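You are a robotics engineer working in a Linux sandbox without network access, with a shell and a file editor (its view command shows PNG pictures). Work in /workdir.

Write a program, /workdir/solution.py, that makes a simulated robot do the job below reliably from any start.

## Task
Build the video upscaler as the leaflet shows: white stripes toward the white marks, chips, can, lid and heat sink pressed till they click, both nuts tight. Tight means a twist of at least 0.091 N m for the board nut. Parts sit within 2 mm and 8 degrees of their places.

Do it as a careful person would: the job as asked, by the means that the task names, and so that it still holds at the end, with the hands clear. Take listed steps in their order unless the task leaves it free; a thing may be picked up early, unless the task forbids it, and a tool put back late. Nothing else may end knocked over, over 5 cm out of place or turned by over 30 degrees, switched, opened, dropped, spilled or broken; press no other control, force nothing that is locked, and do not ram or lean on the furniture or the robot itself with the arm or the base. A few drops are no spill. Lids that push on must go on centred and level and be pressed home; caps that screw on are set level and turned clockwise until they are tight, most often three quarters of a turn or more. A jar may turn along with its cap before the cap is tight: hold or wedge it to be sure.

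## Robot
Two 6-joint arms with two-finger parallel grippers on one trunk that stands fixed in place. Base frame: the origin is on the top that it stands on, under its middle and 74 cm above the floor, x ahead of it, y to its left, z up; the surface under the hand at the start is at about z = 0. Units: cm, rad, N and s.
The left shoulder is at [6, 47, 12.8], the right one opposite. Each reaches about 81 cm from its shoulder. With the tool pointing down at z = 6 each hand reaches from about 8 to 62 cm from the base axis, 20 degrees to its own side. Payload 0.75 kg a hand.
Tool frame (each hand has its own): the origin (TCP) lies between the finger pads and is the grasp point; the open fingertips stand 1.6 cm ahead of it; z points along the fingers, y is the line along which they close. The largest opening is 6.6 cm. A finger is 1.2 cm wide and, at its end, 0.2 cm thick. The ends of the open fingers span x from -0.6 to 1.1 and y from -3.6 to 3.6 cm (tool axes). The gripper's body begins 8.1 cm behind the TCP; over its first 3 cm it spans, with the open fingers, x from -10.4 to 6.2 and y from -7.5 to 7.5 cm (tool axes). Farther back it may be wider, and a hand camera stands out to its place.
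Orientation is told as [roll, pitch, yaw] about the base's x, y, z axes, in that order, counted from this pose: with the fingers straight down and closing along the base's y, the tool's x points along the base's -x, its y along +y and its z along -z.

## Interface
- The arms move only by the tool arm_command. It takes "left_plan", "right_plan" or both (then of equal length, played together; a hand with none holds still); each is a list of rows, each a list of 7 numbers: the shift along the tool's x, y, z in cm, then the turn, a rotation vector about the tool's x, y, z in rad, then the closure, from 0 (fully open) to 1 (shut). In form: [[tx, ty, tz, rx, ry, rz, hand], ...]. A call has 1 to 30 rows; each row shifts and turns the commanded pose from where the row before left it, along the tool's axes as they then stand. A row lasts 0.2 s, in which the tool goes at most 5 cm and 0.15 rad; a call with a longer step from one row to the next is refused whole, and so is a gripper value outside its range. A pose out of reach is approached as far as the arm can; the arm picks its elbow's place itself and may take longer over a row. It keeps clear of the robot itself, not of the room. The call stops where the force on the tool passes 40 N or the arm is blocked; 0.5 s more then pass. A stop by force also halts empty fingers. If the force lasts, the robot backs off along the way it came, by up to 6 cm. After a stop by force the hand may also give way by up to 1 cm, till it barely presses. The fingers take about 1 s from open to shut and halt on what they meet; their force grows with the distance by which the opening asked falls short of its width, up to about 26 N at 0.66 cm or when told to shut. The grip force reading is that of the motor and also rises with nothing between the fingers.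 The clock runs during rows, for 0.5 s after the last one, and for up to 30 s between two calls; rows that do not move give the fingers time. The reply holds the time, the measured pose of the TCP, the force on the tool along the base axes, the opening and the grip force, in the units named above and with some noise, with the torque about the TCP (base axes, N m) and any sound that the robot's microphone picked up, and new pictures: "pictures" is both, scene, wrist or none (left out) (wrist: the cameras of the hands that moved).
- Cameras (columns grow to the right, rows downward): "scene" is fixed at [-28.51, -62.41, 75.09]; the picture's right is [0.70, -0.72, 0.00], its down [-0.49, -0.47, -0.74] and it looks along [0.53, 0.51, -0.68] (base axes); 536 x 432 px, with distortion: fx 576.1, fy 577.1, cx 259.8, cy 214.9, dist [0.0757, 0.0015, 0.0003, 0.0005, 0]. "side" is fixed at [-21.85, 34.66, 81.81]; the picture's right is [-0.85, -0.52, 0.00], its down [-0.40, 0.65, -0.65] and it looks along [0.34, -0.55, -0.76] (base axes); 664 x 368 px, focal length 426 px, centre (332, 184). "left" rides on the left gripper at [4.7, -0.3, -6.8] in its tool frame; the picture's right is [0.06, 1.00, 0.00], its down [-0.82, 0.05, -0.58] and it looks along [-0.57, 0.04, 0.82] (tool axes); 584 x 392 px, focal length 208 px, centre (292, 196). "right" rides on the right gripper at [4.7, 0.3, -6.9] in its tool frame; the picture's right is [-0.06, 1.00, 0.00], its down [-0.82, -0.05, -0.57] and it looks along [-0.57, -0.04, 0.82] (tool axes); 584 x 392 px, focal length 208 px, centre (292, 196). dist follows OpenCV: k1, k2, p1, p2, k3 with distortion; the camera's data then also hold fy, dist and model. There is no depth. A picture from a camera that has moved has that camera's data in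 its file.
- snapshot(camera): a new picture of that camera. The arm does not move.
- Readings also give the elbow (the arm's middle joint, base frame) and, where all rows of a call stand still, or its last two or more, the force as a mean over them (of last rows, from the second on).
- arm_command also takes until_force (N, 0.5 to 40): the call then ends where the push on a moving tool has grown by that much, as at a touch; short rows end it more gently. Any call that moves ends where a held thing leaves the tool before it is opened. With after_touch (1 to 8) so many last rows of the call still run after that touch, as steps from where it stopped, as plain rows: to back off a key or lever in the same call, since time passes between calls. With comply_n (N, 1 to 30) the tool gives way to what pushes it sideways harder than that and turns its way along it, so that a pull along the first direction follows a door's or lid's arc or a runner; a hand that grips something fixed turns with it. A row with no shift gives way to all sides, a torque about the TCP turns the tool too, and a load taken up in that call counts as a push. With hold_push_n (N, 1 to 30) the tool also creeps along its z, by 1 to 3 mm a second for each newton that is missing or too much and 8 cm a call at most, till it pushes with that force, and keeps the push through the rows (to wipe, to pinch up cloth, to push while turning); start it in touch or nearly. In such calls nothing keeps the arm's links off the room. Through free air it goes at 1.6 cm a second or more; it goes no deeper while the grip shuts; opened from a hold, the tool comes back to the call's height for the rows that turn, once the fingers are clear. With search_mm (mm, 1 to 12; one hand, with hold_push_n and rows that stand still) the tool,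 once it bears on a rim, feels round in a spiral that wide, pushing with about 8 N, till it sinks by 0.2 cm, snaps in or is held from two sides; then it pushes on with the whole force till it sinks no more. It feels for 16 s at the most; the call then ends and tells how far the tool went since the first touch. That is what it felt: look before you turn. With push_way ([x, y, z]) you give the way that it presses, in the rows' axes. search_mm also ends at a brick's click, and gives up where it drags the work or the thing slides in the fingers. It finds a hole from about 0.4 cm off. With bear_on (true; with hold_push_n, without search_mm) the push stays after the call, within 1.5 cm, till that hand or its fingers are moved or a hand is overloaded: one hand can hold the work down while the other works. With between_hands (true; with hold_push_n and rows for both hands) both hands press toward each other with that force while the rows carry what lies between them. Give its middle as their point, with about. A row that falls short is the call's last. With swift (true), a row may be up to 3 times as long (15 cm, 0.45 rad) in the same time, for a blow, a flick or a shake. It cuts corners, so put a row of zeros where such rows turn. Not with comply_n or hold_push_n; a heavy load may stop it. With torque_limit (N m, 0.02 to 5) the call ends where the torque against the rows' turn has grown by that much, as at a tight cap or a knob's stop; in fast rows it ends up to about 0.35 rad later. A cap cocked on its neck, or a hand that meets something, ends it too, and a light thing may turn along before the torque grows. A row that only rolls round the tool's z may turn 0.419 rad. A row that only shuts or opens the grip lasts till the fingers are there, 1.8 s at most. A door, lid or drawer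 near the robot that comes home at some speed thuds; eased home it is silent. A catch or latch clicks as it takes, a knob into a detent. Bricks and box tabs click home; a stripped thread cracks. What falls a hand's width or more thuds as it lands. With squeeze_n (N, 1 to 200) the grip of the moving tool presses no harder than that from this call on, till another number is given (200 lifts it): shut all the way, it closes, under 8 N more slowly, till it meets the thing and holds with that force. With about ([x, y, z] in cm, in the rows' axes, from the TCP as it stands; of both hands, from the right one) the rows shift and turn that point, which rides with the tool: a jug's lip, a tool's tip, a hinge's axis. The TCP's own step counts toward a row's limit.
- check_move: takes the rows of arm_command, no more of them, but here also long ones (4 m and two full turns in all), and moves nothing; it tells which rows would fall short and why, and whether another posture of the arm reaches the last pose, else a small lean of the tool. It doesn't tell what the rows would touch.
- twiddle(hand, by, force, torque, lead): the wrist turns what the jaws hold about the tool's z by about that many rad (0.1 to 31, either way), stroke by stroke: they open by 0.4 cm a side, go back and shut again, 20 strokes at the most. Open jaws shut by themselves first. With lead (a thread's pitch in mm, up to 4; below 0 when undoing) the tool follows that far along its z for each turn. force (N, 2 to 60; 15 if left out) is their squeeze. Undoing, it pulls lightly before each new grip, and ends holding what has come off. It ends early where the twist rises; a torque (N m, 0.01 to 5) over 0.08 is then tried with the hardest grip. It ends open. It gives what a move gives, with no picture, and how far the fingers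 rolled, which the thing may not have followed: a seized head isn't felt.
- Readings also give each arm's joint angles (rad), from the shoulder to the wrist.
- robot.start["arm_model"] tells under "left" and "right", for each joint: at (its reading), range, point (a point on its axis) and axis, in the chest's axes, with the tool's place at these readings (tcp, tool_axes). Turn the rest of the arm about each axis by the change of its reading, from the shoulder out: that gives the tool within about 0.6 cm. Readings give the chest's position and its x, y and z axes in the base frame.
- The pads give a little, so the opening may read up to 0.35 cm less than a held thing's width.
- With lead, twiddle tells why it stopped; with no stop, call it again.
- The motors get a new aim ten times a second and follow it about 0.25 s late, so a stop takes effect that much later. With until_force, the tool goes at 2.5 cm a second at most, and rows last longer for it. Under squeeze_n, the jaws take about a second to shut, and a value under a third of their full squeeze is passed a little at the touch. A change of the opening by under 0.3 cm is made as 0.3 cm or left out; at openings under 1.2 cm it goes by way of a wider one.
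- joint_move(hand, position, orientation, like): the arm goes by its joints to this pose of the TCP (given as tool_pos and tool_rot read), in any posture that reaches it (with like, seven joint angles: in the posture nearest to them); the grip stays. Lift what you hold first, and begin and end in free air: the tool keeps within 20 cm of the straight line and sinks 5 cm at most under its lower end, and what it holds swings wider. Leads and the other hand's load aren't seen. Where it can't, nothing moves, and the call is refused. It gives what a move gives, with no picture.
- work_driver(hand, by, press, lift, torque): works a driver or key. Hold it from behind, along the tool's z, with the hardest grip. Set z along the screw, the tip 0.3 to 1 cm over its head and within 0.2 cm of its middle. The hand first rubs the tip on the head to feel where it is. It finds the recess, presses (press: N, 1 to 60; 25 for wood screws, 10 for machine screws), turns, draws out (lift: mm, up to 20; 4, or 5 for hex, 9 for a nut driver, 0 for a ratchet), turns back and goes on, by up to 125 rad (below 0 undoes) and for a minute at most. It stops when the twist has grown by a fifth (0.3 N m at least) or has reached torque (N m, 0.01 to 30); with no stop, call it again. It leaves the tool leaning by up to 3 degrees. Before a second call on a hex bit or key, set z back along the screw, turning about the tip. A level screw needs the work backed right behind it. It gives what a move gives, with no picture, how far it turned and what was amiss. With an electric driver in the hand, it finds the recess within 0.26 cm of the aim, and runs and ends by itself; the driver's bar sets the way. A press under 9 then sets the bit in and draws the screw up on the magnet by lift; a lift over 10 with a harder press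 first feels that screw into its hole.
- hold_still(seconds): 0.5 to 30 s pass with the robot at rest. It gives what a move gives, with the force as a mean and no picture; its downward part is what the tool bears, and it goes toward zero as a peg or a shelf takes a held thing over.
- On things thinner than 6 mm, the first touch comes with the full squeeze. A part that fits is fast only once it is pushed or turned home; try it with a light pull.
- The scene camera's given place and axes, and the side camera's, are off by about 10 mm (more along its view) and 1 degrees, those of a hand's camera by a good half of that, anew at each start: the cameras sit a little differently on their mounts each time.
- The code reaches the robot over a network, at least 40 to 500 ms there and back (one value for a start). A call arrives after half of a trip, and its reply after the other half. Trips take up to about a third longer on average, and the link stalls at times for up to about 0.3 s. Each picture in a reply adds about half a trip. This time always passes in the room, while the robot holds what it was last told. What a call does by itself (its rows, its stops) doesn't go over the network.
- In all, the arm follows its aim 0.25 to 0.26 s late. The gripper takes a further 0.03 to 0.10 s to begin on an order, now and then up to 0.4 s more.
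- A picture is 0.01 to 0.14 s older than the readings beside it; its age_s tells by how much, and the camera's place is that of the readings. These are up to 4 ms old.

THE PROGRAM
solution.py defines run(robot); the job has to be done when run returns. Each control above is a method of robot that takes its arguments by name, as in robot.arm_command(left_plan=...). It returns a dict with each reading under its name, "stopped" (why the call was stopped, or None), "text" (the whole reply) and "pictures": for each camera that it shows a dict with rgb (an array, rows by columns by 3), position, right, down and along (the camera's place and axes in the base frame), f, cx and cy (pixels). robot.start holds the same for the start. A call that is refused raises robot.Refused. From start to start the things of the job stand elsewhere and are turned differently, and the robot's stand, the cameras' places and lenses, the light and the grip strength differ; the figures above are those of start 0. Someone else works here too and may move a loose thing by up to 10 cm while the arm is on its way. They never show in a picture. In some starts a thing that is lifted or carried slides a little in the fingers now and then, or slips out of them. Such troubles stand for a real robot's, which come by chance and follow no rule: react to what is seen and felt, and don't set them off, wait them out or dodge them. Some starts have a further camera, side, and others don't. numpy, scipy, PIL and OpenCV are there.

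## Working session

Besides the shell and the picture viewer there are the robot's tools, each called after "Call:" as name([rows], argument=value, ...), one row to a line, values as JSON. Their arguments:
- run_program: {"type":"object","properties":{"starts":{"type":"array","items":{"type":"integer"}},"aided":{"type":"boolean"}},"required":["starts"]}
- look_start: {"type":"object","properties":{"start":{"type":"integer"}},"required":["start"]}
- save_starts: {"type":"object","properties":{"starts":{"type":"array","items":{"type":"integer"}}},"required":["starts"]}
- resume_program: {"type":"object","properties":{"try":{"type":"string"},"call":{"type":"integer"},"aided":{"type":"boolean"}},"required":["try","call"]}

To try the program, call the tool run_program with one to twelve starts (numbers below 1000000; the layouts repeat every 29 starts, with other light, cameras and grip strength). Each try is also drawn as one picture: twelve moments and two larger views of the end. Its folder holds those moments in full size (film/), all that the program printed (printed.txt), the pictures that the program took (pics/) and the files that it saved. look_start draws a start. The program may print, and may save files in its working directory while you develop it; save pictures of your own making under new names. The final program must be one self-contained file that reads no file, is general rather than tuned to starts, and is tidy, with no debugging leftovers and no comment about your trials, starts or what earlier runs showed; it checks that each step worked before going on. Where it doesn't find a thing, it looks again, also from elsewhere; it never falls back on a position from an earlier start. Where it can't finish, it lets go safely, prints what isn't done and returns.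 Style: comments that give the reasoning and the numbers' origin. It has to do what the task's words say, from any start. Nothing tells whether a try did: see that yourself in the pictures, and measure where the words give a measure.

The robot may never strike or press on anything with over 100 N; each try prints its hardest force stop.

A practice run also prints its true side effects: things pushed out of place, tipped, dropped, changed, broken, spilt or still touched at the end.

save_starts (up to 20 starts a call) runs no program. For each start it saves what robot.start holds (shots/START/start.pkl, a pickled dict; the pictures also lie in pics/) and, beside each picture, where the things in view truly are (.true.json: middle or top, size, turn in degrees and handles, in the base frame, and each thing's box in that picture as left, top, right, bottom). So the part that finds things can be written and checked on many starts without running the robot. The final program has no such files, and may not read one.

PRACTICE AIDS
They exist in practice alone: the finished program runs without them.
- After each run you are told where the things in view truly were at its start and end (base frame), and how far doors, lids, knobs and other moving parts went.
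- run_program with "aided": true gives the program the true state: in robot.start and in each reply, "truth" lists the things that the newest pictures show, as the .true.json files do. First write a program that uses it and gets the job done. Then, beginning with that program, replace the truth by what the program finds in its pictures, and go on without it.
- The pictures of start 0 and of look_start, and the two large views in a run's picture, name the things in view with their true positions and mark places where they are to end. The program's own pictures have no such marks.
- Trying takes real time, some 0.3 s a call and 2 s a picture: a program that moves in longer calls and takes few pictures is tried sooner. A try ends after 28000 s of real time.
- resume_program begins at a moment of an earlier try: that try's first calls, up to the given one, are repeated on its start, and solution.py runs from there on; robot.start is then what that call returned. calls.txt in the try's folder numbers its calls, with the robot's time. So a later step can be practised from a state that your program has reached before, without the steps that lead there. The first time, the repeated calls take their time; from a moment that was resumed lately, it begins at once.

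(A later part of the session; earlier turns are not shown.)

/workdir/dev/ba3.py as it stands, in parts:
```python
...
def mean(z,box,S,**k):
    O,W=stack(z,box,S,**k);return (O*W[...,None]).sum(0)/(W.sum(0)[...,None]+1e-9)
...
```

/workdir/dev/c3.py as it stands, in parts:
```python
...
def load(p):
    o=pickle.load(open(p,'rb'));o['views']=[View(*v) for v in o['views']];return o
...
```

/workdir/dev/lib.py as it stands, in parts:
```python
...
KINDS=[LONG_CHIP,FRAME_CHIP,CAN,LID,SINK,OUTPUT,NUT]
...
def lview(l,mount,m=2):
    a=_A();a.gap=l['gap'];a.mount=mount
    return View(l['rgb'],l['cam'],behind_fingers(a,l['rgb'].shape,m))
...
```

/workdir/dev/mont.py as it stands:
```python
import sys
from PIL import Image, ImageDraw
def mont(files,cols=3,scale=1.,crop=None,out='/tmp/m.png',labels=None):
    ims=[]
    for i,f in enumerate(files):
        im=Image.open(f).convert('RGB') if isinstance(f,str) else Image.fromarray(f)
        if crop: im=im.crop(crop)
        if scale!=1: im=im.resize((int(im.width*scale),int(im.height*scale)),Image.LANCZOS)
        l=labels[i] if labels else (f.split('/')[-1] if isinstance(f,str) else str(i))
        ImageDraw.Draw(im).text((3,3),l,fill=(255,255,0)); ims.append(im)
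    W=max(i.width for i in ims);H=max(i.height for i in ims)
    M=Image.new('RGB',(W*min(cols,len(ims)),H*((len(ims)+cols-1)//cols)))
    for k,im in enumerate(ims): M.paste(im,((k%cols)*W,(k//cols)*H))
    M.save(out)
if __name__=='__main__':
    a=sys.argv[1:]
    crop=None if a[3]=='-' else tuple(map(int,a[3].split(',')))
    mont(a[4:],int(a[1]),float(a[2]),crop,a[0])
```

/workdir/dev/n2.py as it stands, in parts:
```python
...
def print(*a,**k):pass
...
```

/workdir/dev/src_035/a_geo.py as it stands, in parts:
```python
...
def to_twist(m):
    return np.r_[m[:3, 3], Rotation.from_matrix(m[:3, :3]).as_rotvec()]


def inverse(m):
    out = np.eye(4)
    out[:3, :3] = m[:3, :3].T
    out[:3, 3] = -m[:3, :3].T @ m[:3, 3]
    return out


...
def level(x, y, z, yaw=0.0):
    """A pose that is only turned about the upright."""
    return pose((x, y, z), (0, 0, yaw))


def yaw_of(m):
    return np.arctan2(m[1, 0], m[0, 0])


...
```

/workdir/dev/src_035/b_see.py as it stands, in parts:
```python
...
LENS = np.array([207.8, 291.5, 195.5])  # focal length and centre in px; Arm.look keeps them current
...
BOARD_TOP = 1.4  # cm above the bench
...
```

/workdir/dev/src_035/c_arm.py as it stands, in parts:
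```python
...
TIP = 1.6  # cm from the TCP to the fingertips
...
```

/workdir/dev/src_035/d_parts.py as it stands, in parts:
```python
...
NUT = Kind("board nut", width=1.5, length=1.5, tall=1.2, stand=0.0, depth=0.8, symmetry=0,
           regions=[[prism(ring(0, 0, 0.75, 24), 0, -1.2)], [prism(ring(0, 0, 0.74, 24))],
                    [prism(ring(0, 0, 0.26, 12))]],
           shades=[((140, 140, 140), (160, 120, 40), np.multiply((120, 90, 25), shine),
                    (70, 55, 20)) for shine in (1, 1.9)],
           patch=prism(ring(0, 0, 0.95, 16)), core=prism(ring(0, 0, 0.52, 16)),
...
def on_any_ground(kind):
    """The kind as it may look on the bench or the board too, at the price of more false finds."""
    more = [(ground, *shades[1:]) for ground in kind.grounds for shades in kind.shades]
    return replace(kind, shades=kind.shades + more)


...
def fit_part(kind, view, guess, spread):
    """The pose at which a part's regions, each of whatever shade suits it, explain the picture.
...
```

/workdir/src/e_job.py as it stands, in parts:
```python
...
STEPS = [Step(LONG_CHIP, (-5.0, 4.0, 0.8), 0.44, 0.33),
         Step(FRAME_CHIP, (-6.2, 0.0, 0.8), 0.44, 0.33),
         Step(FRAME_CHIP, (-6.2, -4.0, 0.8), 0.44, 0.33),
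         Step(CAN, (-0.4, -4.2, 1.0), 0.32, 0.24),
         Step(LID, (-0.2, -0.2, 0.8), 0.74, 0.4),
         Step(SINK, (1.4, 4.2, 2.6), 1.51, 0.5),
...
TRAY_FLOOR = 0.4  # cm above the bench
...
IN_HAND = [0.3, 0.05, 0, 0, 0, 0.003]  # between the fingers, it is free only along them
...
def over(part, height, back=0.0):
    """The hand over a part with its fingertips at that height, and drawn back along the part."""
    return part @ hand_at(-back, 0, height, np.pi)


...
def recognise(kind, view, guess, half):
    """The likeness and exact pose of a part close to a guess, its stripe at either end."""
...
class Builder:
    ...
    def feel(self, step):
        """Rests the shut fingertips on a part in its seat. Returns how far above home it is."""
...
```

```bash
cd /workdir && for r in $(ls runs | grep -E '^0(2[5-9]|3[0-8])'); do [ -f runs/$r/dbg.txt ] && awk -v r=$r '/^==/{tag=$2" "$3} /^Trouble.*(left the tool|not in the fingers)/{print r,tag,"|",substr($0,10,50),"| prev:",substr(p1,1,60),"|",substr(p2,1,60); getline; print "      ",substr($0,1,200)} !/EXTRA|TRUTH/{p2=p1;p1=$0}' runs/$r/dbg.txt; done; grep -c "has slid" runs/03[2-8]*/dbg.txt | awk -F: '{s+=$2;n++; if($2>0)m++}END{print s,m,n}'
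```

```text
025_start100 board nut | stopped in row 9 (right hand): the held thing left | prev: Trouble: the board nut may lie askew, so it goes back to the |  pick z 3.69 closing [0.056 0.007 0.005] held [ 0.075 -0.049
         TRUTH 1083.5 [('upscal', [17.3, -10.5, 2.4], -77.0, 4), ('board ', [23.2, -16.1, 4.1], -77.0, 4), ('board ', [14.6, -18.0, 4.4], -78.0, 4)]
025_start103 board nut | the board nut is not in the fingers | prev:   creep 16 -0.0 -0.02 0.038 |   creep 16 0.12 0.007 0.038
         TRUTH 1370.0 [('upscal', [16.0, 1.6, 1.7], -76.0, 0), ('board ', [22.0, -3.9, 3.0], -140.0, 0), ('board ', [17.7, -32.6, 1.0], -89.0, 0)]
027_start100 board nut | the board nut is not in the fingers | prev:   down 7  (-12 -8 163|0) (4 -5 161|1) (3 9 160|1) (5 1 138|1 |   in hand [-0.001 -0.003  0.   ] 0.89 1.39
         TRUTH 989.9 [('upscal', [15.3, -0.2, 1.7], -86.0, 0), ('board ', [12.7, -0.6, 2.3], -121.0, 137), ('board ', [20.2, -6.6, 3.0], -106.0, 0)]
027_start117 board nut | stopped in row 10 (right hand): the held thing lef | prev:  pick z 1.65 closing [-0.049  0.056  0.004] held [-0.044  0. |   down 12  (2 25 161|1) (0 16 144|2) (4 2 124|2) (0 0 115|2)
         TRUTH 786.0 [('upscal', [16.5, 0.4, 1.7], -75.0, 0), ('board ', [20.0, -28.4, 1.0], -96.0, 0), ('board ', [23.7, -16.9, 1.2], 118.0, 42)]
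027_start117 board nut | the board nut is not in the fingers | prev:   board 14 [-0.003  0.032 -0.001  0.001 -0.002  0.003] |  pick z 1.66 closing [-0.166 -0.08  -0.001] held [-0.261 -0.
         TRUTH 1119.0 [('upscal', [16.5, 0.5, 1.7], -75.0, 0), ('board ', [22.6, -5.0, 3.0], -83.0, 0), ('board ', [3.9, 6.0, 0.6], -120.0, 0)]
027_start121 board nut | the board nut is not in the fingers | prev:   creep 35 0.84 -0.006 0.025 0.0 |   creep 35 0.96 -0.029 0.025 0.0
         TRUTH 1468.0 [('upscal', [17.6, 2.8, 1.7], -98.0, 0), ('board ', [21.0, -4.6, 3.0], -116.0, 0), ('board ', [12.3, -3.4, 3.0], -121.0, 0)]
027_start121 board nut | the board nut is not in the fingers | prev:   creep 36 0.09 -0.015 0.027 0.0 |   creep 36 0.39 0.017 0.027 1.17
         TRUTH 1611.8 [('upscal', [17.6, 3.5, 1.7], -100.0, 0), ('board ', [20.7, -4.0, 3.0], -118.0, 0), ('board ', [12.0, -2.5, 3.0], -121.0, 0)]
029_start100 board nut | stopped in row 8 (right hand): the held thing left | prev:  pick z 1.56 closing [ 0.023 -0.019  0.001] held [ 0.031 -0. |   down 10  (12 -8 137|2) (0 -8 116|1) (-1 2 105|2) (-12 4 10
         TRUTH 2564.7 [('upscal', [15.4, 0.2, 1.7], -85.0, 0), ('board ', [18.4, -35.1, 1.1], 10.0, 90), ('board ', [29.6, 4.3, 0.8], -54.0, 24)]
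029_start122 heat sink | the heat sink is not in the fingers | prev:   down 9  (-4 3 138|2) (-8 0 117|1) (-7 7 100|2) (-4 4 93|2) |  recog 0.80 -107 0.85 [ 18.652 -23.352   2.276] -128.4
         TRUTH 2072.9 [('upscal', [16.9, -0.3, 1.7], -90.0, 0), ('heat s', [19.5, -23.6, 1.1], -39.0, 90)]
032_start117 board nut | the board nut is not in the fingers | prev:   creep 19 2.01 -0.017 0.03 0.51 |   creep 19 2.12 -0.069 0.03 0.7
         TRUTH 1011.3 [('upscal', [16.1, 0.4, 1.7], -76.0, 0), ('board ', [20.0, -28.5, 1.0], -96.0, 0), ('board ', [21.9, -5.2, 3.0], -76.0, 0)]
032_start121 board nut | the board nut is not in the fingers | prev:   down 14  (-15 -9 193|1) (-15 -6 170|1) (10 -5 168|2) (10 0 |   in hand [-0.001  0.002  0.   ] 0.92 1.38
         TRUTH 1371.4 [('upscal', [17.0, 1.5, 1.7], -93.0, 0), ('board ', [21.0, -5.5, 3.0], -99.0, 0), ('board ', [12.2, -5.1, 3.4], 93.0, 0)]
032_start129 frame store | stopped in row 7 (right hand): the held thing left | prev: Trouble: the frame store chip has slid in the fingers |   in hand [0.155 0.009 0.   ] 0.82 1.42
         TRUTH 271.3 []
032_start130 frame store | stopped in row 9 (right hand): the held thing left | prev: Trouble: the frame store chip has slid in the fingers |   in hand [0.162 0.001 0.001] 0.85 1.43
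         TRUTH 272.2 [('upscal', [18.3, -0.1, 1.7], -100.0, 0), ('frame ', [13.9, -5.2, 1.7], -59.0, 0), ('frame ', [19.5, 6.0, 1.9], -100.0, 0)]
033_start130 heat sink | stopped in row 7 (right hand): the held thing left | prev:  pick z 2.63 closing [-0.004  0.068 -0.002] held [ 0.057 -0. |   down 15  (-4 0 204|2) (-3 -1 193|2) (2 -3 171|2) (1 4 157|
         TRUTH 519.8 [('upscal', [18.3, -0.1, 1.7], -100.0, 0), ('heat s', [14.2, -22.2, 1.5], -99.0, 0)]
035_start157 board nut | the board nut is not in the fingers | prev:   down 2  (15 -8 156|1) (7 -6 155|2) (-2 1 145|1) [-3.  4. - |   in hand [-0.001 -0.017  0.   ] 0.57 1.38
         TRUTH 1603.8 [('upscal', [16.2, 0.6, 1.7], -78.0, 0), ('board ', [13.3, -6.9, 3.4], -79.0, 0), ('board ', [21.9, -5.1, 3.0], -85.0, 0)]
038_start160 frame store | stopped in row 12 (right hand): the held thing lef | prev: Trouble: the frame store chip has slid in the fingers |   in hand [ 0.132 -0.001  0.   ] 0.77 1.41
         TRUTH 395.3 [('upscal', [16.7, 0.2, 1.7], -91.0, 0), ('frame ', [16.8, 6.4, 1.9], -90.0, 0), ('frame ', [18.1, -3.8, 2.1], -16.0, 19)]
45 25 43
```

```bash
cd /workdir && cat > dev/v1.py <<'E'
import pickle,sys,cv2,numpy as np
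L=pickle.load(open('runs/%s/log.pkl'%sys.argv[1],'rb'))[0]
ts=[float(a) for a in sys.argv[2:]]
ims=[]
for t in ts:
    e=min(L,key=lambda e:abs(e['t']-t))
    print(e['t'],e['tool'][:3,3].round(2),[(u['name'][:6],u['centre'],u['yaw'],u['tilt']) for u in e['truth'] or [] if 'frame' in u['name'] or 'ups' in u['name']])
    ims.append(cv2.resize(e['rgb'][110:310,170:420],None,fx=2.5,fy=2.5,interpolation=cv2.INTER_CUBIC))
while len(ims)%2: ims.append(ims[0]*0)
cv2.imwrite('m.png',np.vstack([np.hstack(ims[i:i+2]) for i in range(0,len(ims),2)])[...,::-1])
E
python3 - <<'E'
import pickle
L=pickle.load(open('/workdir/runs/038_start156/log.pkl','rb'))[0]
print([e['t'] for e in L if 400<e['t']<500])
E
python3 dev/v1.py 038_start156 440 449 470 492.7
```

```text
[402.5, 405.9, 410.0, 417.1, 420.6, 438.6, 445.9, 470.5, 492.7]
438.6 [  5.98 -18.72   2.64] [('upscal', [18.5, 0.0, 1.7], -82.0, 0), ('frame ', [17.6, 6.2, 1.9], -82.0, 0), ('frame ', [7.6, -18.9, 1.2], -88.0, 0)]
445.9 [11.42  5.55  4.88] [('upscal', [18.5, 0.0, 1.7], -82.0, 0), ('frame ', [17.6, 6.2, 1.9], -82.0, 0), ('frame ', [13.5, 5.3, 3.4], -81.0, 0)]
470.5 [11.56  5.93  5.95] [('upscal', [18.5, -0.1, 1.7], -81.0, 0), ('frame ', [17.5, 6.0, 1.9], -81.0, 0), ('frame ', [13.7, 5.8, 2.2], -81.0, 0)]
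492.7 [11.41  5.85  4.22] [('upscal', [18.5, -0.1, 1.7], -81.0, 0), ('frame ', [17.5, 6.0, 1.9], -81.0, 0), ('frame ', [13.7, 5.8, 2.2], -81.0, 0)]
```

View /workdir/m.png

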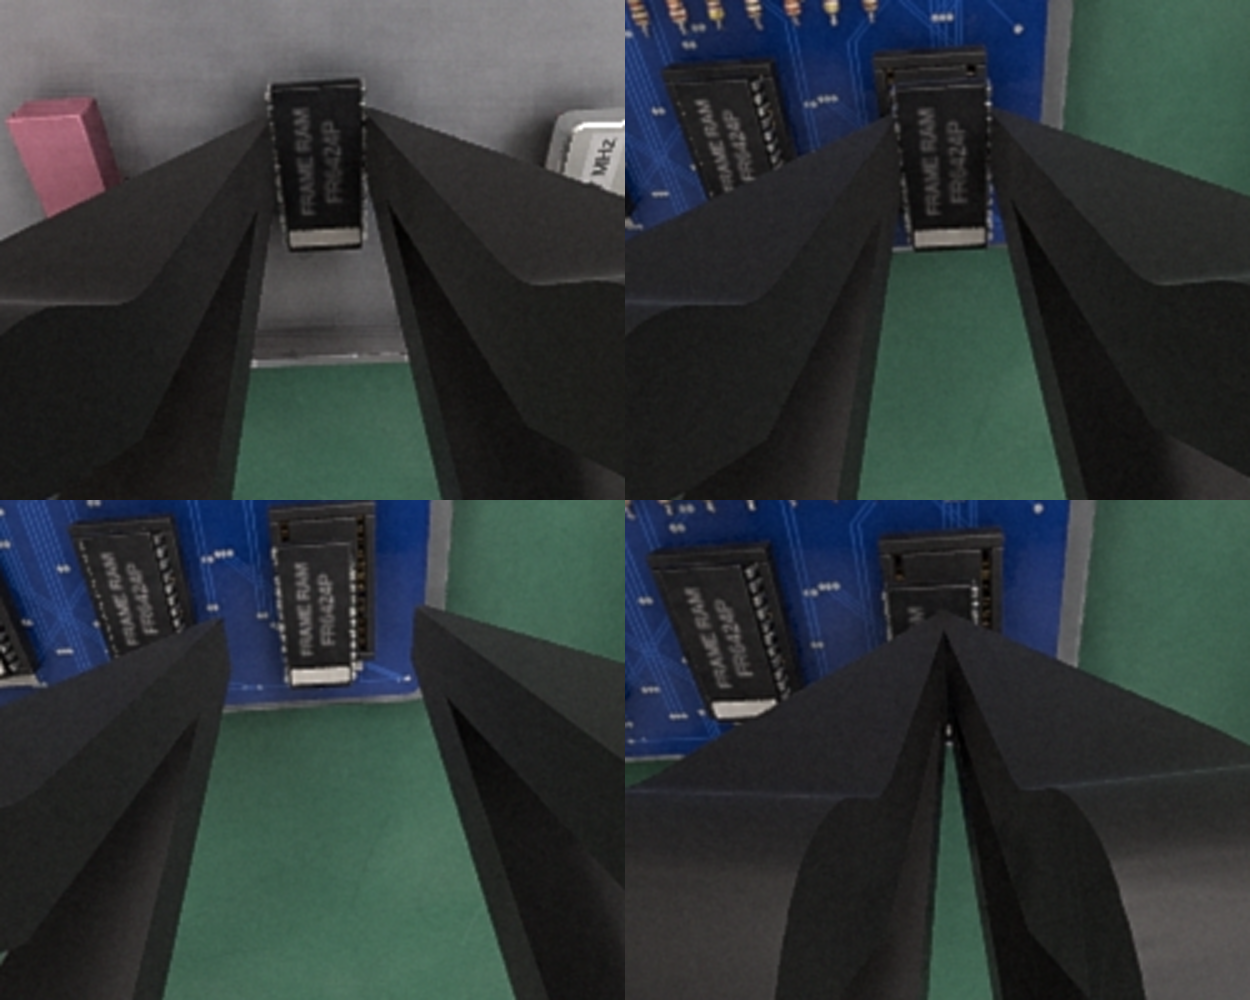

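```bash
cd /workdir && cat > dev/ins.py <<'E'
import glob,sys,re,numpy as np,collections
rows=[]
P=r'\((-?\d+) (-?\d+) (-?\d+)\|(-?\d+)\)'
for r in sorted(sum([glob.glob('runs/%s*'%a) for a in sys.argv[1:]],[])):
    try: L=[l for l in open(r+'/dbg.txt').read().split('\n') if 'EXTRA' not in l and 'SHORT' not in l]
    except Exception: continue
    tag=''
    for i,l in enumerate(L):
        if l.startswith('=='): tag=l[3:8]
        if l.startswith(' pick z'): pz=float(l.split()[2]); held=[float(v) for v in re.search(r'held \[(.*?)\]',l).group(1).split()]
        if l.startswith('  in hand') and L[i+1].startswith('  down') and tag in('frame','long ','clock'):
            a=np.array(re.findall(P,L[i+1]),int)
            bz=[float(v) for v in re.search(r'\[(.*?)\]',L[i-1]).group(1).split()]
            nxt=None;home=None;mv=None
            if L[i+2].startswith('  board'): mv=[float(v) for v in re.search(r'\[(.*?)\]',L[i+2]).group(1).split()]
            if L[i+3].startswith('  down'):
                nxt=np.array(re.findall(P,L[i+3]),int)[-1,2]
                for l2 in L[i+4:i+6]:
                    m=re.search(r'\) (-?[\d.]+) \[',l2) if l2.startswith('  press') else None
                    if m: home=round(100*float(m.group(1)))
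            k=np.flatnonzero(a[:,2]<=a[-1,2]+3)[0]
            rows.append((tag,r[5:],int(a[-1,2]),nxt if nxt is None else int(nxt),home,pz,held[2],bz[2],a[k,:2].tolist(),a[k-1,:3].tolist(),None if mv is None else round(float(np.hypot(*mv[:2])),2)))
if __name__=='__main__':
  for t in ('long ','frame','clock'):
    R=sorted([r for r in rows if r[0]==t],key=lambda r:-r[2])
    for r in R[:{'long ':9,'frame':22,'clock':6}[t]]: print(*r)
    G=np.array([(r[2],r[3],r[4],r[5]*100,r[6]*100,r[7]*100) for r in R if r[4] is not None],float)
    print(t,len(G),'mean',G.mean(0).round(1),'sd',G.std(0).round(1));print(np.corrcoef(G.T)[0].round(2))
E
python3 dev/ins.py 032 033 034 035 038
```

```text
long  034_start143 34 None None 1.58 0.145 0.035 [0, 4] [0, 7, 43] 0.01
long  034_start143 32 19 10 1.58 0.145 0.054 [1, 4] [0, -4, 43] 0.03
long  034_start172 32 15 5 1.54 0.22 0.057 [6, 2] [6, 3, 37] 0.02
long  035_start146 32 17 9 1.57 0.185 -0.011 [1, 4] [3, 9, 41] 0.03
long  035_start155 31 22 13 1.53 0.128 0.043 [2, -3] [2, -1, 48] 0.04
long  033_start140 26 19 8 1.53 0.085 -0.014 [-4, 0] [-4, -1, 36] 0.02
long  035_start152 26 15 4 1.53 0.079 0.019 [-1, 21] [-1, 23, 30] 0.1
long  032_start121 24 18 8 1.56 0.136 -0.022 [2, -1] [-1, -2, 31] 0.02
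long  035_start150 24 14 7 1.54 0.171 0.011 [-2, 5] [3, 10, 43] 0.03
long  41 mean [ 18.2  13.8   3.8 153.5   9.7   1.3] sd [6.6 3.8 4.9 4.3 5.7 1.8]
[1.   0.42 0.42 0.18 0.48 0.2 ]
frame 035_start157 38 None None 1.62 0.072 -0.006 [1, 2] [0, 0, 46] 0.05
frame 035_start157 37 None None 1.62 0.072 -0.003 [18, -5] [21, -5, 48] 0.02
frame 034_start160 36 None None 1.58 0.021 0.03 [-11, -2] [-1, -1, 40] 0.01
frame 035_start160 35 None None 1.6 0.073 0.003 [-4, 13] [-4, 14, 39] 0.0
frame 033_start137 33 11 1 1.55 0.097 0.002 [0, 4] [-4, 12, 58] 0.04
frame 038_start156 31 43 None 1.52 0.066 0.007 [-5, -5] [-8, -6, 44] 0.14
frame 035_start150 30 18 6 1.57 0.168 -0.008 [2, -7] [10, -8, 38] 0.01
frame 035_start152 30 19 8 1.52 0.129 0.003 [1, -7] [2, -8, 36] 0.02
frame 033_start145 29 15 7 1.55 0.141 -0.013 [-3, -3] [-3, -7, 34] 0.05
frame 034_start143 29 18 7 1.52 0.131 0.042 [1, -4] [2, 2, 51] 0.02
frame 034_start160 28 13 -2 1.58 0.201 0.004 [2, 0] [0, 6, 41] 0.01
frame 035_start147 28 17 5 1.55 0.151 0.023 [-1, -1] [-1, 0, 40] 0.01
frame 033_start129 27 15 4 1.59 0.155 0.003 [-2, -14] [-3, -17, 45] 0.03
frame 034_start154 27 10 -3 1.59 0.198 -0.005 [1, 2] [0, -1, 33] 0.03
frame 032_start129 26 16 4 1.52 0.242 0.028 [3, -7] [0, 3, 51] 0.03
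frame 033_start140 26 19 8 1.6 0.11 -0.005 [4, -3] [5, 1, 36] 0.05
frame 035_start155 26 22 13 1.48 0.101 0.048 [5, 6] [-2, 7, 39] 0.0
frame 035_start146 25 14 4 1.55 0.137 -0.013 [5, -1] [1, -1, 45] 0.08
frame 035_start148 25 9 0 1.6 0.02 -0.002 [1, 18] [5, 21, 35] 0.08
frame 035_start148 24 14 0 1.56 0.175 0.041 [0, 1] [-1, -1, 29] 0.01
frame 033_start134 23 13 5 1.57 0.138 0.013 [0, -2] [0, 9, 59] 0.01
frame 033_start140 23 21 9 1.48 0.075 -0.003 [3, 1] [6, 7, 34] 0.03
frame 82 mean [ 17.5  13.4   2.6 154.5   8.    1.3] sd [6.5 4.  4.3 3.4 6.2 1.8]
[ 1.    0.33  0.34  0.09  0.58 -0.11]
clock 032_start121 30 41 None 1.71 0.225 -0.012 [14, -3] [13, 1, 44] 0.01
clock 032_start136 27 14 6 1.71 0.114 0.017 [3, 23] [3, 19, 32] 0.02
clock 032_start134 18 17 5 1.73 0.291 -0.007 [2, -1] [2, -2, 28] 0.02
clock 033_start140 15 18 11 1.75 0.002 -0.03 [-2, 4] [0, 2, 24] 0.01
clock 033_start144 15 8 -4 1.74 0.246 -0.005 [1, 4] [2, 1, 23] 0.02
clock 034_start172 14 10 -1 1.7 0.135 0.063 [0, 3] [0, 3, 33] 0.03
clock 36 mean [  9.6  12.8   2.5 169.8   8.6   0.5] sd [ 4.8  4.1  4.6 17.1  6.1  2. ]
[ 1.    0.26  0.3   0.03  0.29 -0.04]
```

```bash
cd /workdir && cat dev/lib.py; ls runs/038_start156/pics | head -5; cat runs/038_start156/pics/$(ls runs/038_start156/pics | grep right.json | head -1) | head -c 400; grep -n "LENS" src/*.py | head; nproc
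```

```text
import sys,pickle,time;sys.path.insert(0,'/workdir/dev')
import glob
for _f in sorted(glob.glob('/workdir/src/[a-d]_*.py')): exec(open(_f).read())
from mont import mont
np.set_printoptions(precision=3,suppress=True,linewidth=170)
def zoom(rgb,crop,s=5,gam=.7):
    x0,y0,x1,y1=crop;im=cv2.resize(rgb[y0:y1,x0:x1],None,fx=s,fy=s,interpolation=cv2.INTER_CUBIC)
    im=((im/255.)**gam*255).astype(np.uint8)
    return im,(lambda p:tuple(np.round((np.asarray(p)-[x0-.5,y0-.5])*s-.5).astype(int).tolist()))

KINDS=[LONG_CHIP,FRAME_CHIP,CAN,LID,SINK,OUTPUT,NUT]
class _A: pass
def lview(l,mount,m=2):
    a=_A();a.gap=l['gap'];a.mount=mount
    return View(l['rgb'],l['cam'],behind_fingers(a,l['rgb'].shape,m))
def ortho(l,P,hx,hy,s=100):
    x,y=np.meshgrid(np.arange(-hx,hx,1/s),np.arange(hy,-hy,-1/s))
    o=sample(l['rgb'],project(inverse(l['cam'])@P,np.stack([x,y,0*x],-1)));o=((o/255.)**.7*255).astype(np.uint8)
    for xx in np.arange(-5,5,.5):
        for yy in np.arange(-5,5,.5): cv2.circle(o,(int((xx+hx)*s),int((hy-yy)*s)),1+(xx==0 and yy==0),(255,0,0),-1)
    return o
000_left.json
000_left.png
000_right.json
000_right.png
000_scene.json
{"position": [28.09, -44.33, 36.35], "right": [0.0567, 0.9984, -0.005], "down": [0.8227, -0.0438, 0.5669], "along": [0.5657, -0.0363, -0.8238], "f": 207.8, "cx": 292.0, "cy": 196.0, "age_s": 0.045}src/b_see.py:2:LENS = np.array([207.8, 291.5, 195.5])  # focal length and centre in px; Arm.look keeps them current
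src/b_see.py:7:    return LENS[1:] + LENS[0] * p[..., :2] / np.maximum(p[..., 2:], 0.5)
src/c_arm.py:199:        LENS[:] = picture["f"], picture["cx"] - 0.5, picture["cy"] - 0.5  # as OpenCV counts pixels
2
```

```bash
cd /workdir && cat > dev/slz.py <<'E'
exec(open('dev/lib.py').read());exec(open('src/e_job.py').read())
import json,re
K={k.name:k for k in KINDS};out=[]
for r in sorted(sum([glob.glob('runs/%s*'%a) for a in sys.argv[1:]],[])):
    try: L=pickle.load(open(r+'/log.pkl','rb'))[0]
    except Exception: continue
    j=json.load(open(r+'/pics/000_right.json'));LENS[:]=j['f'],j['cx']-.5,j['cy']-.5
    for i in range(1,len(L)-2):
        a=L[i];k=K.get(a['tag'])
        if k is None or not -.3<a['gap']-k.width<.08 or L[i-1]['gap']<k.width+.3: continue
        zt=a['tool'][2,3]
        if zt>TIP+TRAY_FLOOR+k.stand+k.tall or abs(a['tool'][1,3])<12: continue
        bs=[b for b in L[i+1:i+3] if -.3<b['gap']-k.width<.08 and b['tag']==a['tag']]
        if not bs: continue
        b=bs[-1] if k is NUT and len(bs)>1 else bs[0]
        t=a['tool'];mid=t@inverse(over(np.eye(4),0))
        g=level(*mid[:2,3],TRAY_FLOOR+k.stand+k.tall,yaw_of(mid))
        va,vb=lview(a,a['mount']),lview(b,b['mount'])
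        p,_=fit_part(k,va,g,IN_HAND);grip=inverse(t)@p;e0=fit_part.ex
        res=[]
        for sp in (IN_HAND,[0,.05,.3,0,0,.003]):
            q,_=fit_part(k,vb,b['tool']@grip,sp);res.append((to_twist(inverse(b['tool']@grip)@q),fit_part.ex))
        both=[.3,.05,.3,0,0,.003]
        qa,_=fit_part(k,va,t@grip,both);qb,_=fit_part(k,vb,q,both)
        d=to_twist(inverse(b['tool']@grip)@qb)-to_twist(inverse(t@grip)@qa)
        out.append((k.name,r[5:],res[0][0][0],res[0][1],res[1][0][2],res[1][1],d[0],d[2],e0,res[1][0][1],b['gap'],t[2,3]-TIP-p[2,3]))
pickle.dump(out,open('dev/slz.pkl','wb'))
for n in K:
    A=np.array([o[2:] for o in out if o[0]==n]);s=np.abs(A[:,0])>.05
    print(n,len(A),'still: dx',A[~s,0].std().round(3),'dz',A[~s,2].mean().round(3),A[~s,2].std().round(3),'both',A[~s,4:6].mean(0),A[~s,4:6].std(0))
    for a in A[s]: print('    x %.2f (%.2f) | z %.2f (%.2f) | both x %.2f z %.2f | e0 %.2f y %.2f gap %.2f depth %.2f'%tuple(a))
E
python3 dev/slz.py 032 033 034 035 038
```

```text
long scaler chip 45 still: dx 0.006 dz 0.006 0.008 both [0.063 0.071] [0.134 0.149]
    x -0.08 (0.59) | z 0.09 (0.58) | both x -0.06 z -0.07 | e0 0.72 y -0.00 gap 1.51 depth -0.41
    x 0.11 (0.77) | z -0.13 (0.77) | both x 0.14 z 0.04 | e0 0.88 y 0.00 gap 1.48 depth -0.55
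    x 0.19 (0.53) | z -0.22 (0.54) | both x 0.13 z -0.09 | e0 0.81 y 0.01 gap 1.42 depth -0.39
frame store chip 97 still: dx 0.006 dz -0.004 0.008 both [0.004 0.003] [0.09 0.12]
    x -0.17 (0.75) | z 0.25 (0.70) | both x -0.12 z -0.17 | e0 0.52 y 0.00 gap 1.51 depth -0.41
    x 0.23 (0.32) | z -0.26 (0.40) | both x 0.39 z 0.33 | e0 0.71 y 0.01 gap 1.44 depth -0.30
    x -0.07 (0.86) | z 0.08 (0.86) | both x -0.37 z -0.44 | e0 0.82 y -0.00 gap 1.50 depth -0.46
    x 0.25 (0.41) | z -0.30 (0.40) | both x 0.64 z 0.72 | e0 0.62 y 0.01 gap 1.50 depth -0.42
    x 0.06 (0.33) | z -0.11 (0.32) | both x 0.45 z 0.60 | e0 0.67 y 0.01 gap 1.43 depth -0.34
    x 0.16 (0.82) | z -0.20 (0.83) | both x -0.14 z -0.39 | e0 0.92 y 0.01 gap 1.42 depth -0.32
    x 0.11 (0.41) | z -0.19 (0.40) | both x 0.44 z 0.58 | e0 0.69 y 0.00 gap 1.43 depth -0.25
    x 0.16 (0.84) | z -0.23 (0.85) | both x -0.03 z -0.28 | e0 0.94 y 0.01 gap 1.43 depth -0.39
    x 0.15 (0.31) | z -0.20 (0.34) | both x 0.52 z 0.63 | e0 0.62 y 0.02 gap 1.50 depth -0.40
    x -0.06 (0.78) | z 0.07 (0.77) | both x -0.07 z -0.08 | e0 0.75 y 0.00 gap 1.43 depth -0.30
    x 0.15 (0.38) | z -0.24 (0.37) | both x 0.47 z 0.60 | e0 0.68 y 0.00 gap 1.44 depth -0.37
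    x 0.23 (0.39) | z -0.30 (0.38) | both x 0.64 z 0.76 | e0 0.64 y 0.02 gap 1.50 depth -0.41
    x 0.08 (0.41) | z -0.13 (0.42) | both x 0.46 z 0.54 | e0 0.72 y 0.02 gap 1.50 depth -0.47
    x 0.09 (0.80) | z -0.11 (0.81) | both x -0.11 z -0.25 | e0 0.92 y 0.02 gap 1.44 depth -0.46
    x 0.13 (0.83) | z -0.18 (0.84) | both x 0.02 z -0.16 | e0 0.93 y 0.01 gap 1.44 depth -0.48
    x 0.10 (0.83) | z -0.13 (0.84) | both x 0.01 z -0.11 | e0 0.93 y 0.01 gap 1.44 depth -0.44
    x 0.10 (0.81) | z -0.14 (0.82) | both x 0.00 z -0.14 | e0 0.91 y 0.01 gap 1.50 depth -0.63
    x 0.15 (0.79) | z -0.19 (0.80) | both x -0.12 z -0.34 | e0 0.88 y 0.00 gap 1.41 depth -0.43
    x 0.11 (0.79) | z -0.13 (0.80) | both x -0.07 z -0.22 | e0 0.88 y 0.01 gap 1.48 depth -0.59
    x 0.11 (0.80) | z -0.14 (0.81) | both x -0.04 z -0.19 | e0 0.87 y 0.00 gap 1.41 depth -0.40
    x 0.18 (0.60) | z -0.25 (0.63) | both x 0.03 z -0.21 | e0 0.90 y 0.02 gap 1.42 depth -0.41
    x 0.14 (0.76) | z -0.20 (0.78) | both x -0.05 z -0.27 | e0 0.93 y 0.02 gap 1.41 depth -0.38
    x 0.13 (0.77) | z -0.16 (0.78) | both x 0.13 z -0.01 | e0 0.92 y 0.00 gap 1.41 depth -0.41
clock can 41 still: dx 0.016 dz 0.007 0.024 both [0.003 0.012] [0.037 0.064]
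    x -0.10 (0.26) | z 0.08 (0.23) | both x -0.03 z 0.14 | e0 0.53 y -0.01 gap 1.17 depth -0.61
    x -0.22 (0.71) | z 0.07 (0.31) | both x -0.28 z -0.20 | e0 0.37 y -0.00 gap 1.15 depth -0.51
    x -0.19 (0.69) | z 0.25 (0.59) | both x 0.02 z 0.03 | e0 0.32 y -0.01 gap 1.16 depth -0.42
    x -0.14 (0.42) | z 0.16 (0.37) | both x -0.10 z 0.18 | e0 0.52 y 0.00 gap 1.15 depth -0.49
    x -0.21 (0.40) | z 0.31 (0.31) | both x -0.11 z 0.30 | e0 0.42 y -0.02 gap 1.18 depth -0.66
    x -0.20 (0.38) | z 0.24 (0.36) | both x -0.45 z 0.13 | e0 0.40 y -0.01 gap 1.16 depth -0.46
    x -0.19 (0.67) | z 0.29 (0.66) | both x 0.05 z 0.08 | e0 0.20 y -0.01 gap 1.16 depth -0.50
    x 0.09 (0.82) | z -0.15 (0.83) | both x 0.07 z -0.04 | e0 0.75 y 0.00 gap 1.18 depth -0.50
    x 0.07 (0.69) | z -0.13 (0.70) | both x -0.09 z -0.29 | e0 0.73 y 0.00 gap 1.17 depth -0.46
    x -0.17 (0.62) | z 0.11 (0.47) | both x -0.27 z -0.14 | e0 0.48 y -0.01 gap 1.16 depth -0.59
shield lid 43 still: dx 0.005 dz -0.001 0.007 both [0.02  0.014] [0.078 0.048]
    x -0.41 (0.32) | z 0.79 (-0.07) | both x 0.17 z 0.85 | e0 -0.04 y -0.02 gap 2.92 depth -0.57
    x 0.21 (-0.06) | z 0.00 (0.08) | both x -0.05 z -0.18 | e0 0.15 y 0.01 gap 2.94 depth -0.64
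    x 0.22 (-0.07) | z -0.09 (0.08) | both x -0.17 z -0.27 | e0 0.11 y 0.00 gap 2.94 depth -0.67
    x 0.24 (0.00) | z -0.04 (-0.01) | both x 0.03 z -0.01 | e0 -0.05 y 0.01 gap 2.95 depth -0.45
    x -0.25 (0.75) | z -0.08 (0.03) | both x 0.43 z -0.50 | e0 -0.05 y 0.01 gap 2.94 depth -0.53
    x 0.09 (0.76) | z -0.17 (0.83) | both x -0.14 z -0.40 | e0 0.90 y 0.00 gap 2.94 depth -0.62
    x 0.10 (0.78) | z -0.18 (0.84) | both x -0.12 z -0.37 | e0 0.90 y 0.00 gap 2.94 depth -0.70
    x 0.17 (0.73) | z -0.34 (0.87) | both x -0.05 z -0.44 | e0 0.86 y 0.00 gap 2.94 depth -0.66
    x 0.12 (0.75) | z -0.23 (0.86) | both x -0.03 z -0.28 | e0 0.79 y -0.00 gap 2.94 depth -0.56
    x 0.16 (0.85) | z -0.28 (0.90) | both x -0.03 z -0.34 | e0 0.90 y -0.00 gap 2.92 depth -0.51
    x 0.13 (0.76) | z -0.22 (0.84) | both x -0.05 z -0.29 | e0 0.87 y -0.00 gap 2.93 depth -0.56
heat sink 43 still: dx 0.014 dz 0.004 0.022 both [0.007 0.016] [0.043 0.059]
    x 0.12 (0.86) | z -0.17 (0.84) | both x 0.18 z 0.10 | e0 0.97 y -0.00 gap 1.25 depth -1.13
    x 0.15 (0.89) | z -0.22 (0.88) | both x 0.17 z 0.02 | e0 0.97 y 0.02 gap 1.24 depth -1.13
    x 0.06 (0.81) | z -0.10 (0.82) | both x 0.01 z -0.09 | e0 0.96 y 0.01 gap 1.23 depth -1.15
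    x 0.19 (0.78) | z -0.28 (0.75) | both x 0.22 z 0.04 | e0 0.95 y -0.00 gap 1.22 depth -1.04
    x 0.16 (0.82) | z -0.21 (0.80) | both x 0.11 z -0.09 | e0 0.96 y -0.01 gap 1.23 depth -1.09
    x 0.11 (0.79) | z -0.15 (0.77) | both x 0.07 z -0.07 | e0 0.96 y 0.00 gap 1.23 depth -1.04
output board 39 still: dx 0.003 dz 0.005 0.005 both [0.007 0.006] [0.015 0.022]
    x 0.13 (0.98) | z -0.21 (0.98) | both x -0.03 z -0.27 | e0 0.98 y 0.00 gap 4.10 depth -1.05
    x 0.24 (0.94) | z -0.47 (0.98) | both x -0.04 z -0.55 | e0 0.97 y -0.00 gap 4.07 depth -1.04
    x 0.25 (0.90) | z -0.38 (0.98) | both x -0.09 z -0.51 | e0 0.96 y 0.00 gap 4.09 depth -1.06
board nut 82 still: dx 0.009 dz -0.001 0.015 both [-0.052 -0.083] [0.042 0.067]
    x 0.09 (0.89) | z -0.18 (0.89) | both x -0.11 z -0.40 | e0 0.73 y -0.01 gap 1.38 depth -0.88
    x 0.06 (0.89) | z -0.10 (0.90) | both x -0.02 z -0.13 | e0 0.83 y 0.00 gap 1.38 depth -0.84
    x 0.08 (0.86) | z -0.12 (0.86) | both x -0.06 z -0.21 | e0 0.75 y -0.00 gap 1.38 depth -0.89
    x 0.10 (0.92) | z -0.18 (0.92) | both x -0.10 z -0.35 | e0 0.85 y -0.00 gap 1.39 depth -0.88
    x 0.11 (0.91) | z -0.19 (0.92) | both x -0.15 z -0.43 | e0 0.89 y -0.00 gap 1.38 depth -0.88
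    x 0.09 (0.92) | z -0.14 (0.93) | both x -0.16 z -0.41 | e0 0.85 y -0.01 gap 1.38 depth -0.76
    x 0.10 (0.90) | z -0.16 (0.91) | both x -0.09 z -0.30 | e0 0.90 y 0.00 gap 1.37 depth -0.76
    x 0.06 (0.88) | z -0.10 (0.89) | both x -0.07 z -0.22 | e0 0.89 y -0.00 gap 1.37 depth -0.80
    x 0.05 (0.92) | z -0.08 (0.93) | both x -0.11 z -0.24 | e0 0.86 y 0.00 gap 1.39 depth -0.79
    x 0.07 (0.89) | z -0.10 (0.90) | both x -0.08 z -0.23 | e0 0.91 y 0.00 gap 1.37 depth -0.90
```

```bash
cd /workdir && cat > dev/perch.py <<'E'
exec(open('dev/lib.py').read());exec(open('src/e_job.py').read())
import json
# the picture that feel() takes just after a release, for parts in or on their seats
def one(r,only=None):
    L,board,*_=pickle.load(open(r+'/log.pkl','rb'))
    j=json.load(open(r+'/pics/000_right.json'));LENS[:]=j['f'],j['cx']-.5,j['cy']-.5
    res=[]
    for i in range(1,len(L)):
        a=L[i];st=[s for s in STEPS if s.kind.name==a['tag']]
        if not st: continue
        k=st[0].kind
        if not(a['gap']>k.width+.8 and abs(L[i-1]['gap']-k.width)<.3 and a['tool'][1,3]>-10): continue
        if only and abs(a['t']-only)>1: continue
        mid=a['tool']@inverse(over(np.eye(4),0))
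        g=level(*mid[:2,3],BOARD_TOP+st[0].place[2]+(.37 if only else .14),yaw_of(mid))
        if abs(mid[2,3]-g[2,3]-1.8)>.8: continue
        l,p=recognise(on_any_ground(k),lview(a,a['mount']),g,1.0)
        res.append((k.name[:5],l,*to_twist(inverse(g)@p)[[0,1,5]]))
    return res
import builtins
_p=builtins.print;print=lambda *a,**k:None
_p(one('runs/038_start156',470.5))
R=sum([one(r) for r in sorted(glob.glob('runs/035*'))],[])
for n in sorted({r[0] for r in R}):
    A=np.array([r[1:] for r in R if r[0]==n]);_p(n,np.sort(A[:,0]).round(2),'\n    ',np.abs(A[:,1:]).max(0),np.median(np.abs(A[:,1:]),0))
E
python3 dev/perch.py
```

```text
[('frame', np.float32(0.7511593), np.float64(-0.18389124286777347), np.float64(0.055023931707108176), np.float64(0.009178869688193772))]
board [0.   0.   0.   0.   0.   0.   0.   0.   0.   0.   0.   0.   0.   0.   0.   0.   0.   0.   0.27] 
     [0.972 1.22  0.   ] [0.419 1.068 0.   ]
clock [0.87 0.87 0.88 0.89 0.89 0.89 0.9  0.91 0.91 0.91 0.91] 
     [0.258 0.223 3.132] [0.049 0.063 0.008]
frame [0.62 0.64 0.66 0.69 0.69 0.7  0.72 0.72 0.73 0.73 0.74 0.74 0.74 0.76 0.77 0.77 0.77 0.77 0.79 0.79 0.79 0.79 0.79 0.8 ] 
     [0.152 0.276 0.019] [0.076 0.081 0.005]
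heat  [0.9  0.91 0.91 0.91 0.91 0.91 0.91 0.91 0.91 0.91 0.93] 
     [0.251 0.264 0.025] [0.099 0.123 0.009]
long  [0.63 0.65 0.68 0.68 0.68 0.69 0.7  0.71 0.73 0.74 0.75 0.75] 
     [0.179 0.132 0.014] [0.073 0.053 0.007]
shiel [0.7  0.75 0.79 0.8  0.83 0.85 0.86 0.87 0.89 0.9  0.93] 
     [0.244 0.278 0.009] [0.109 0.103 0.005]
```

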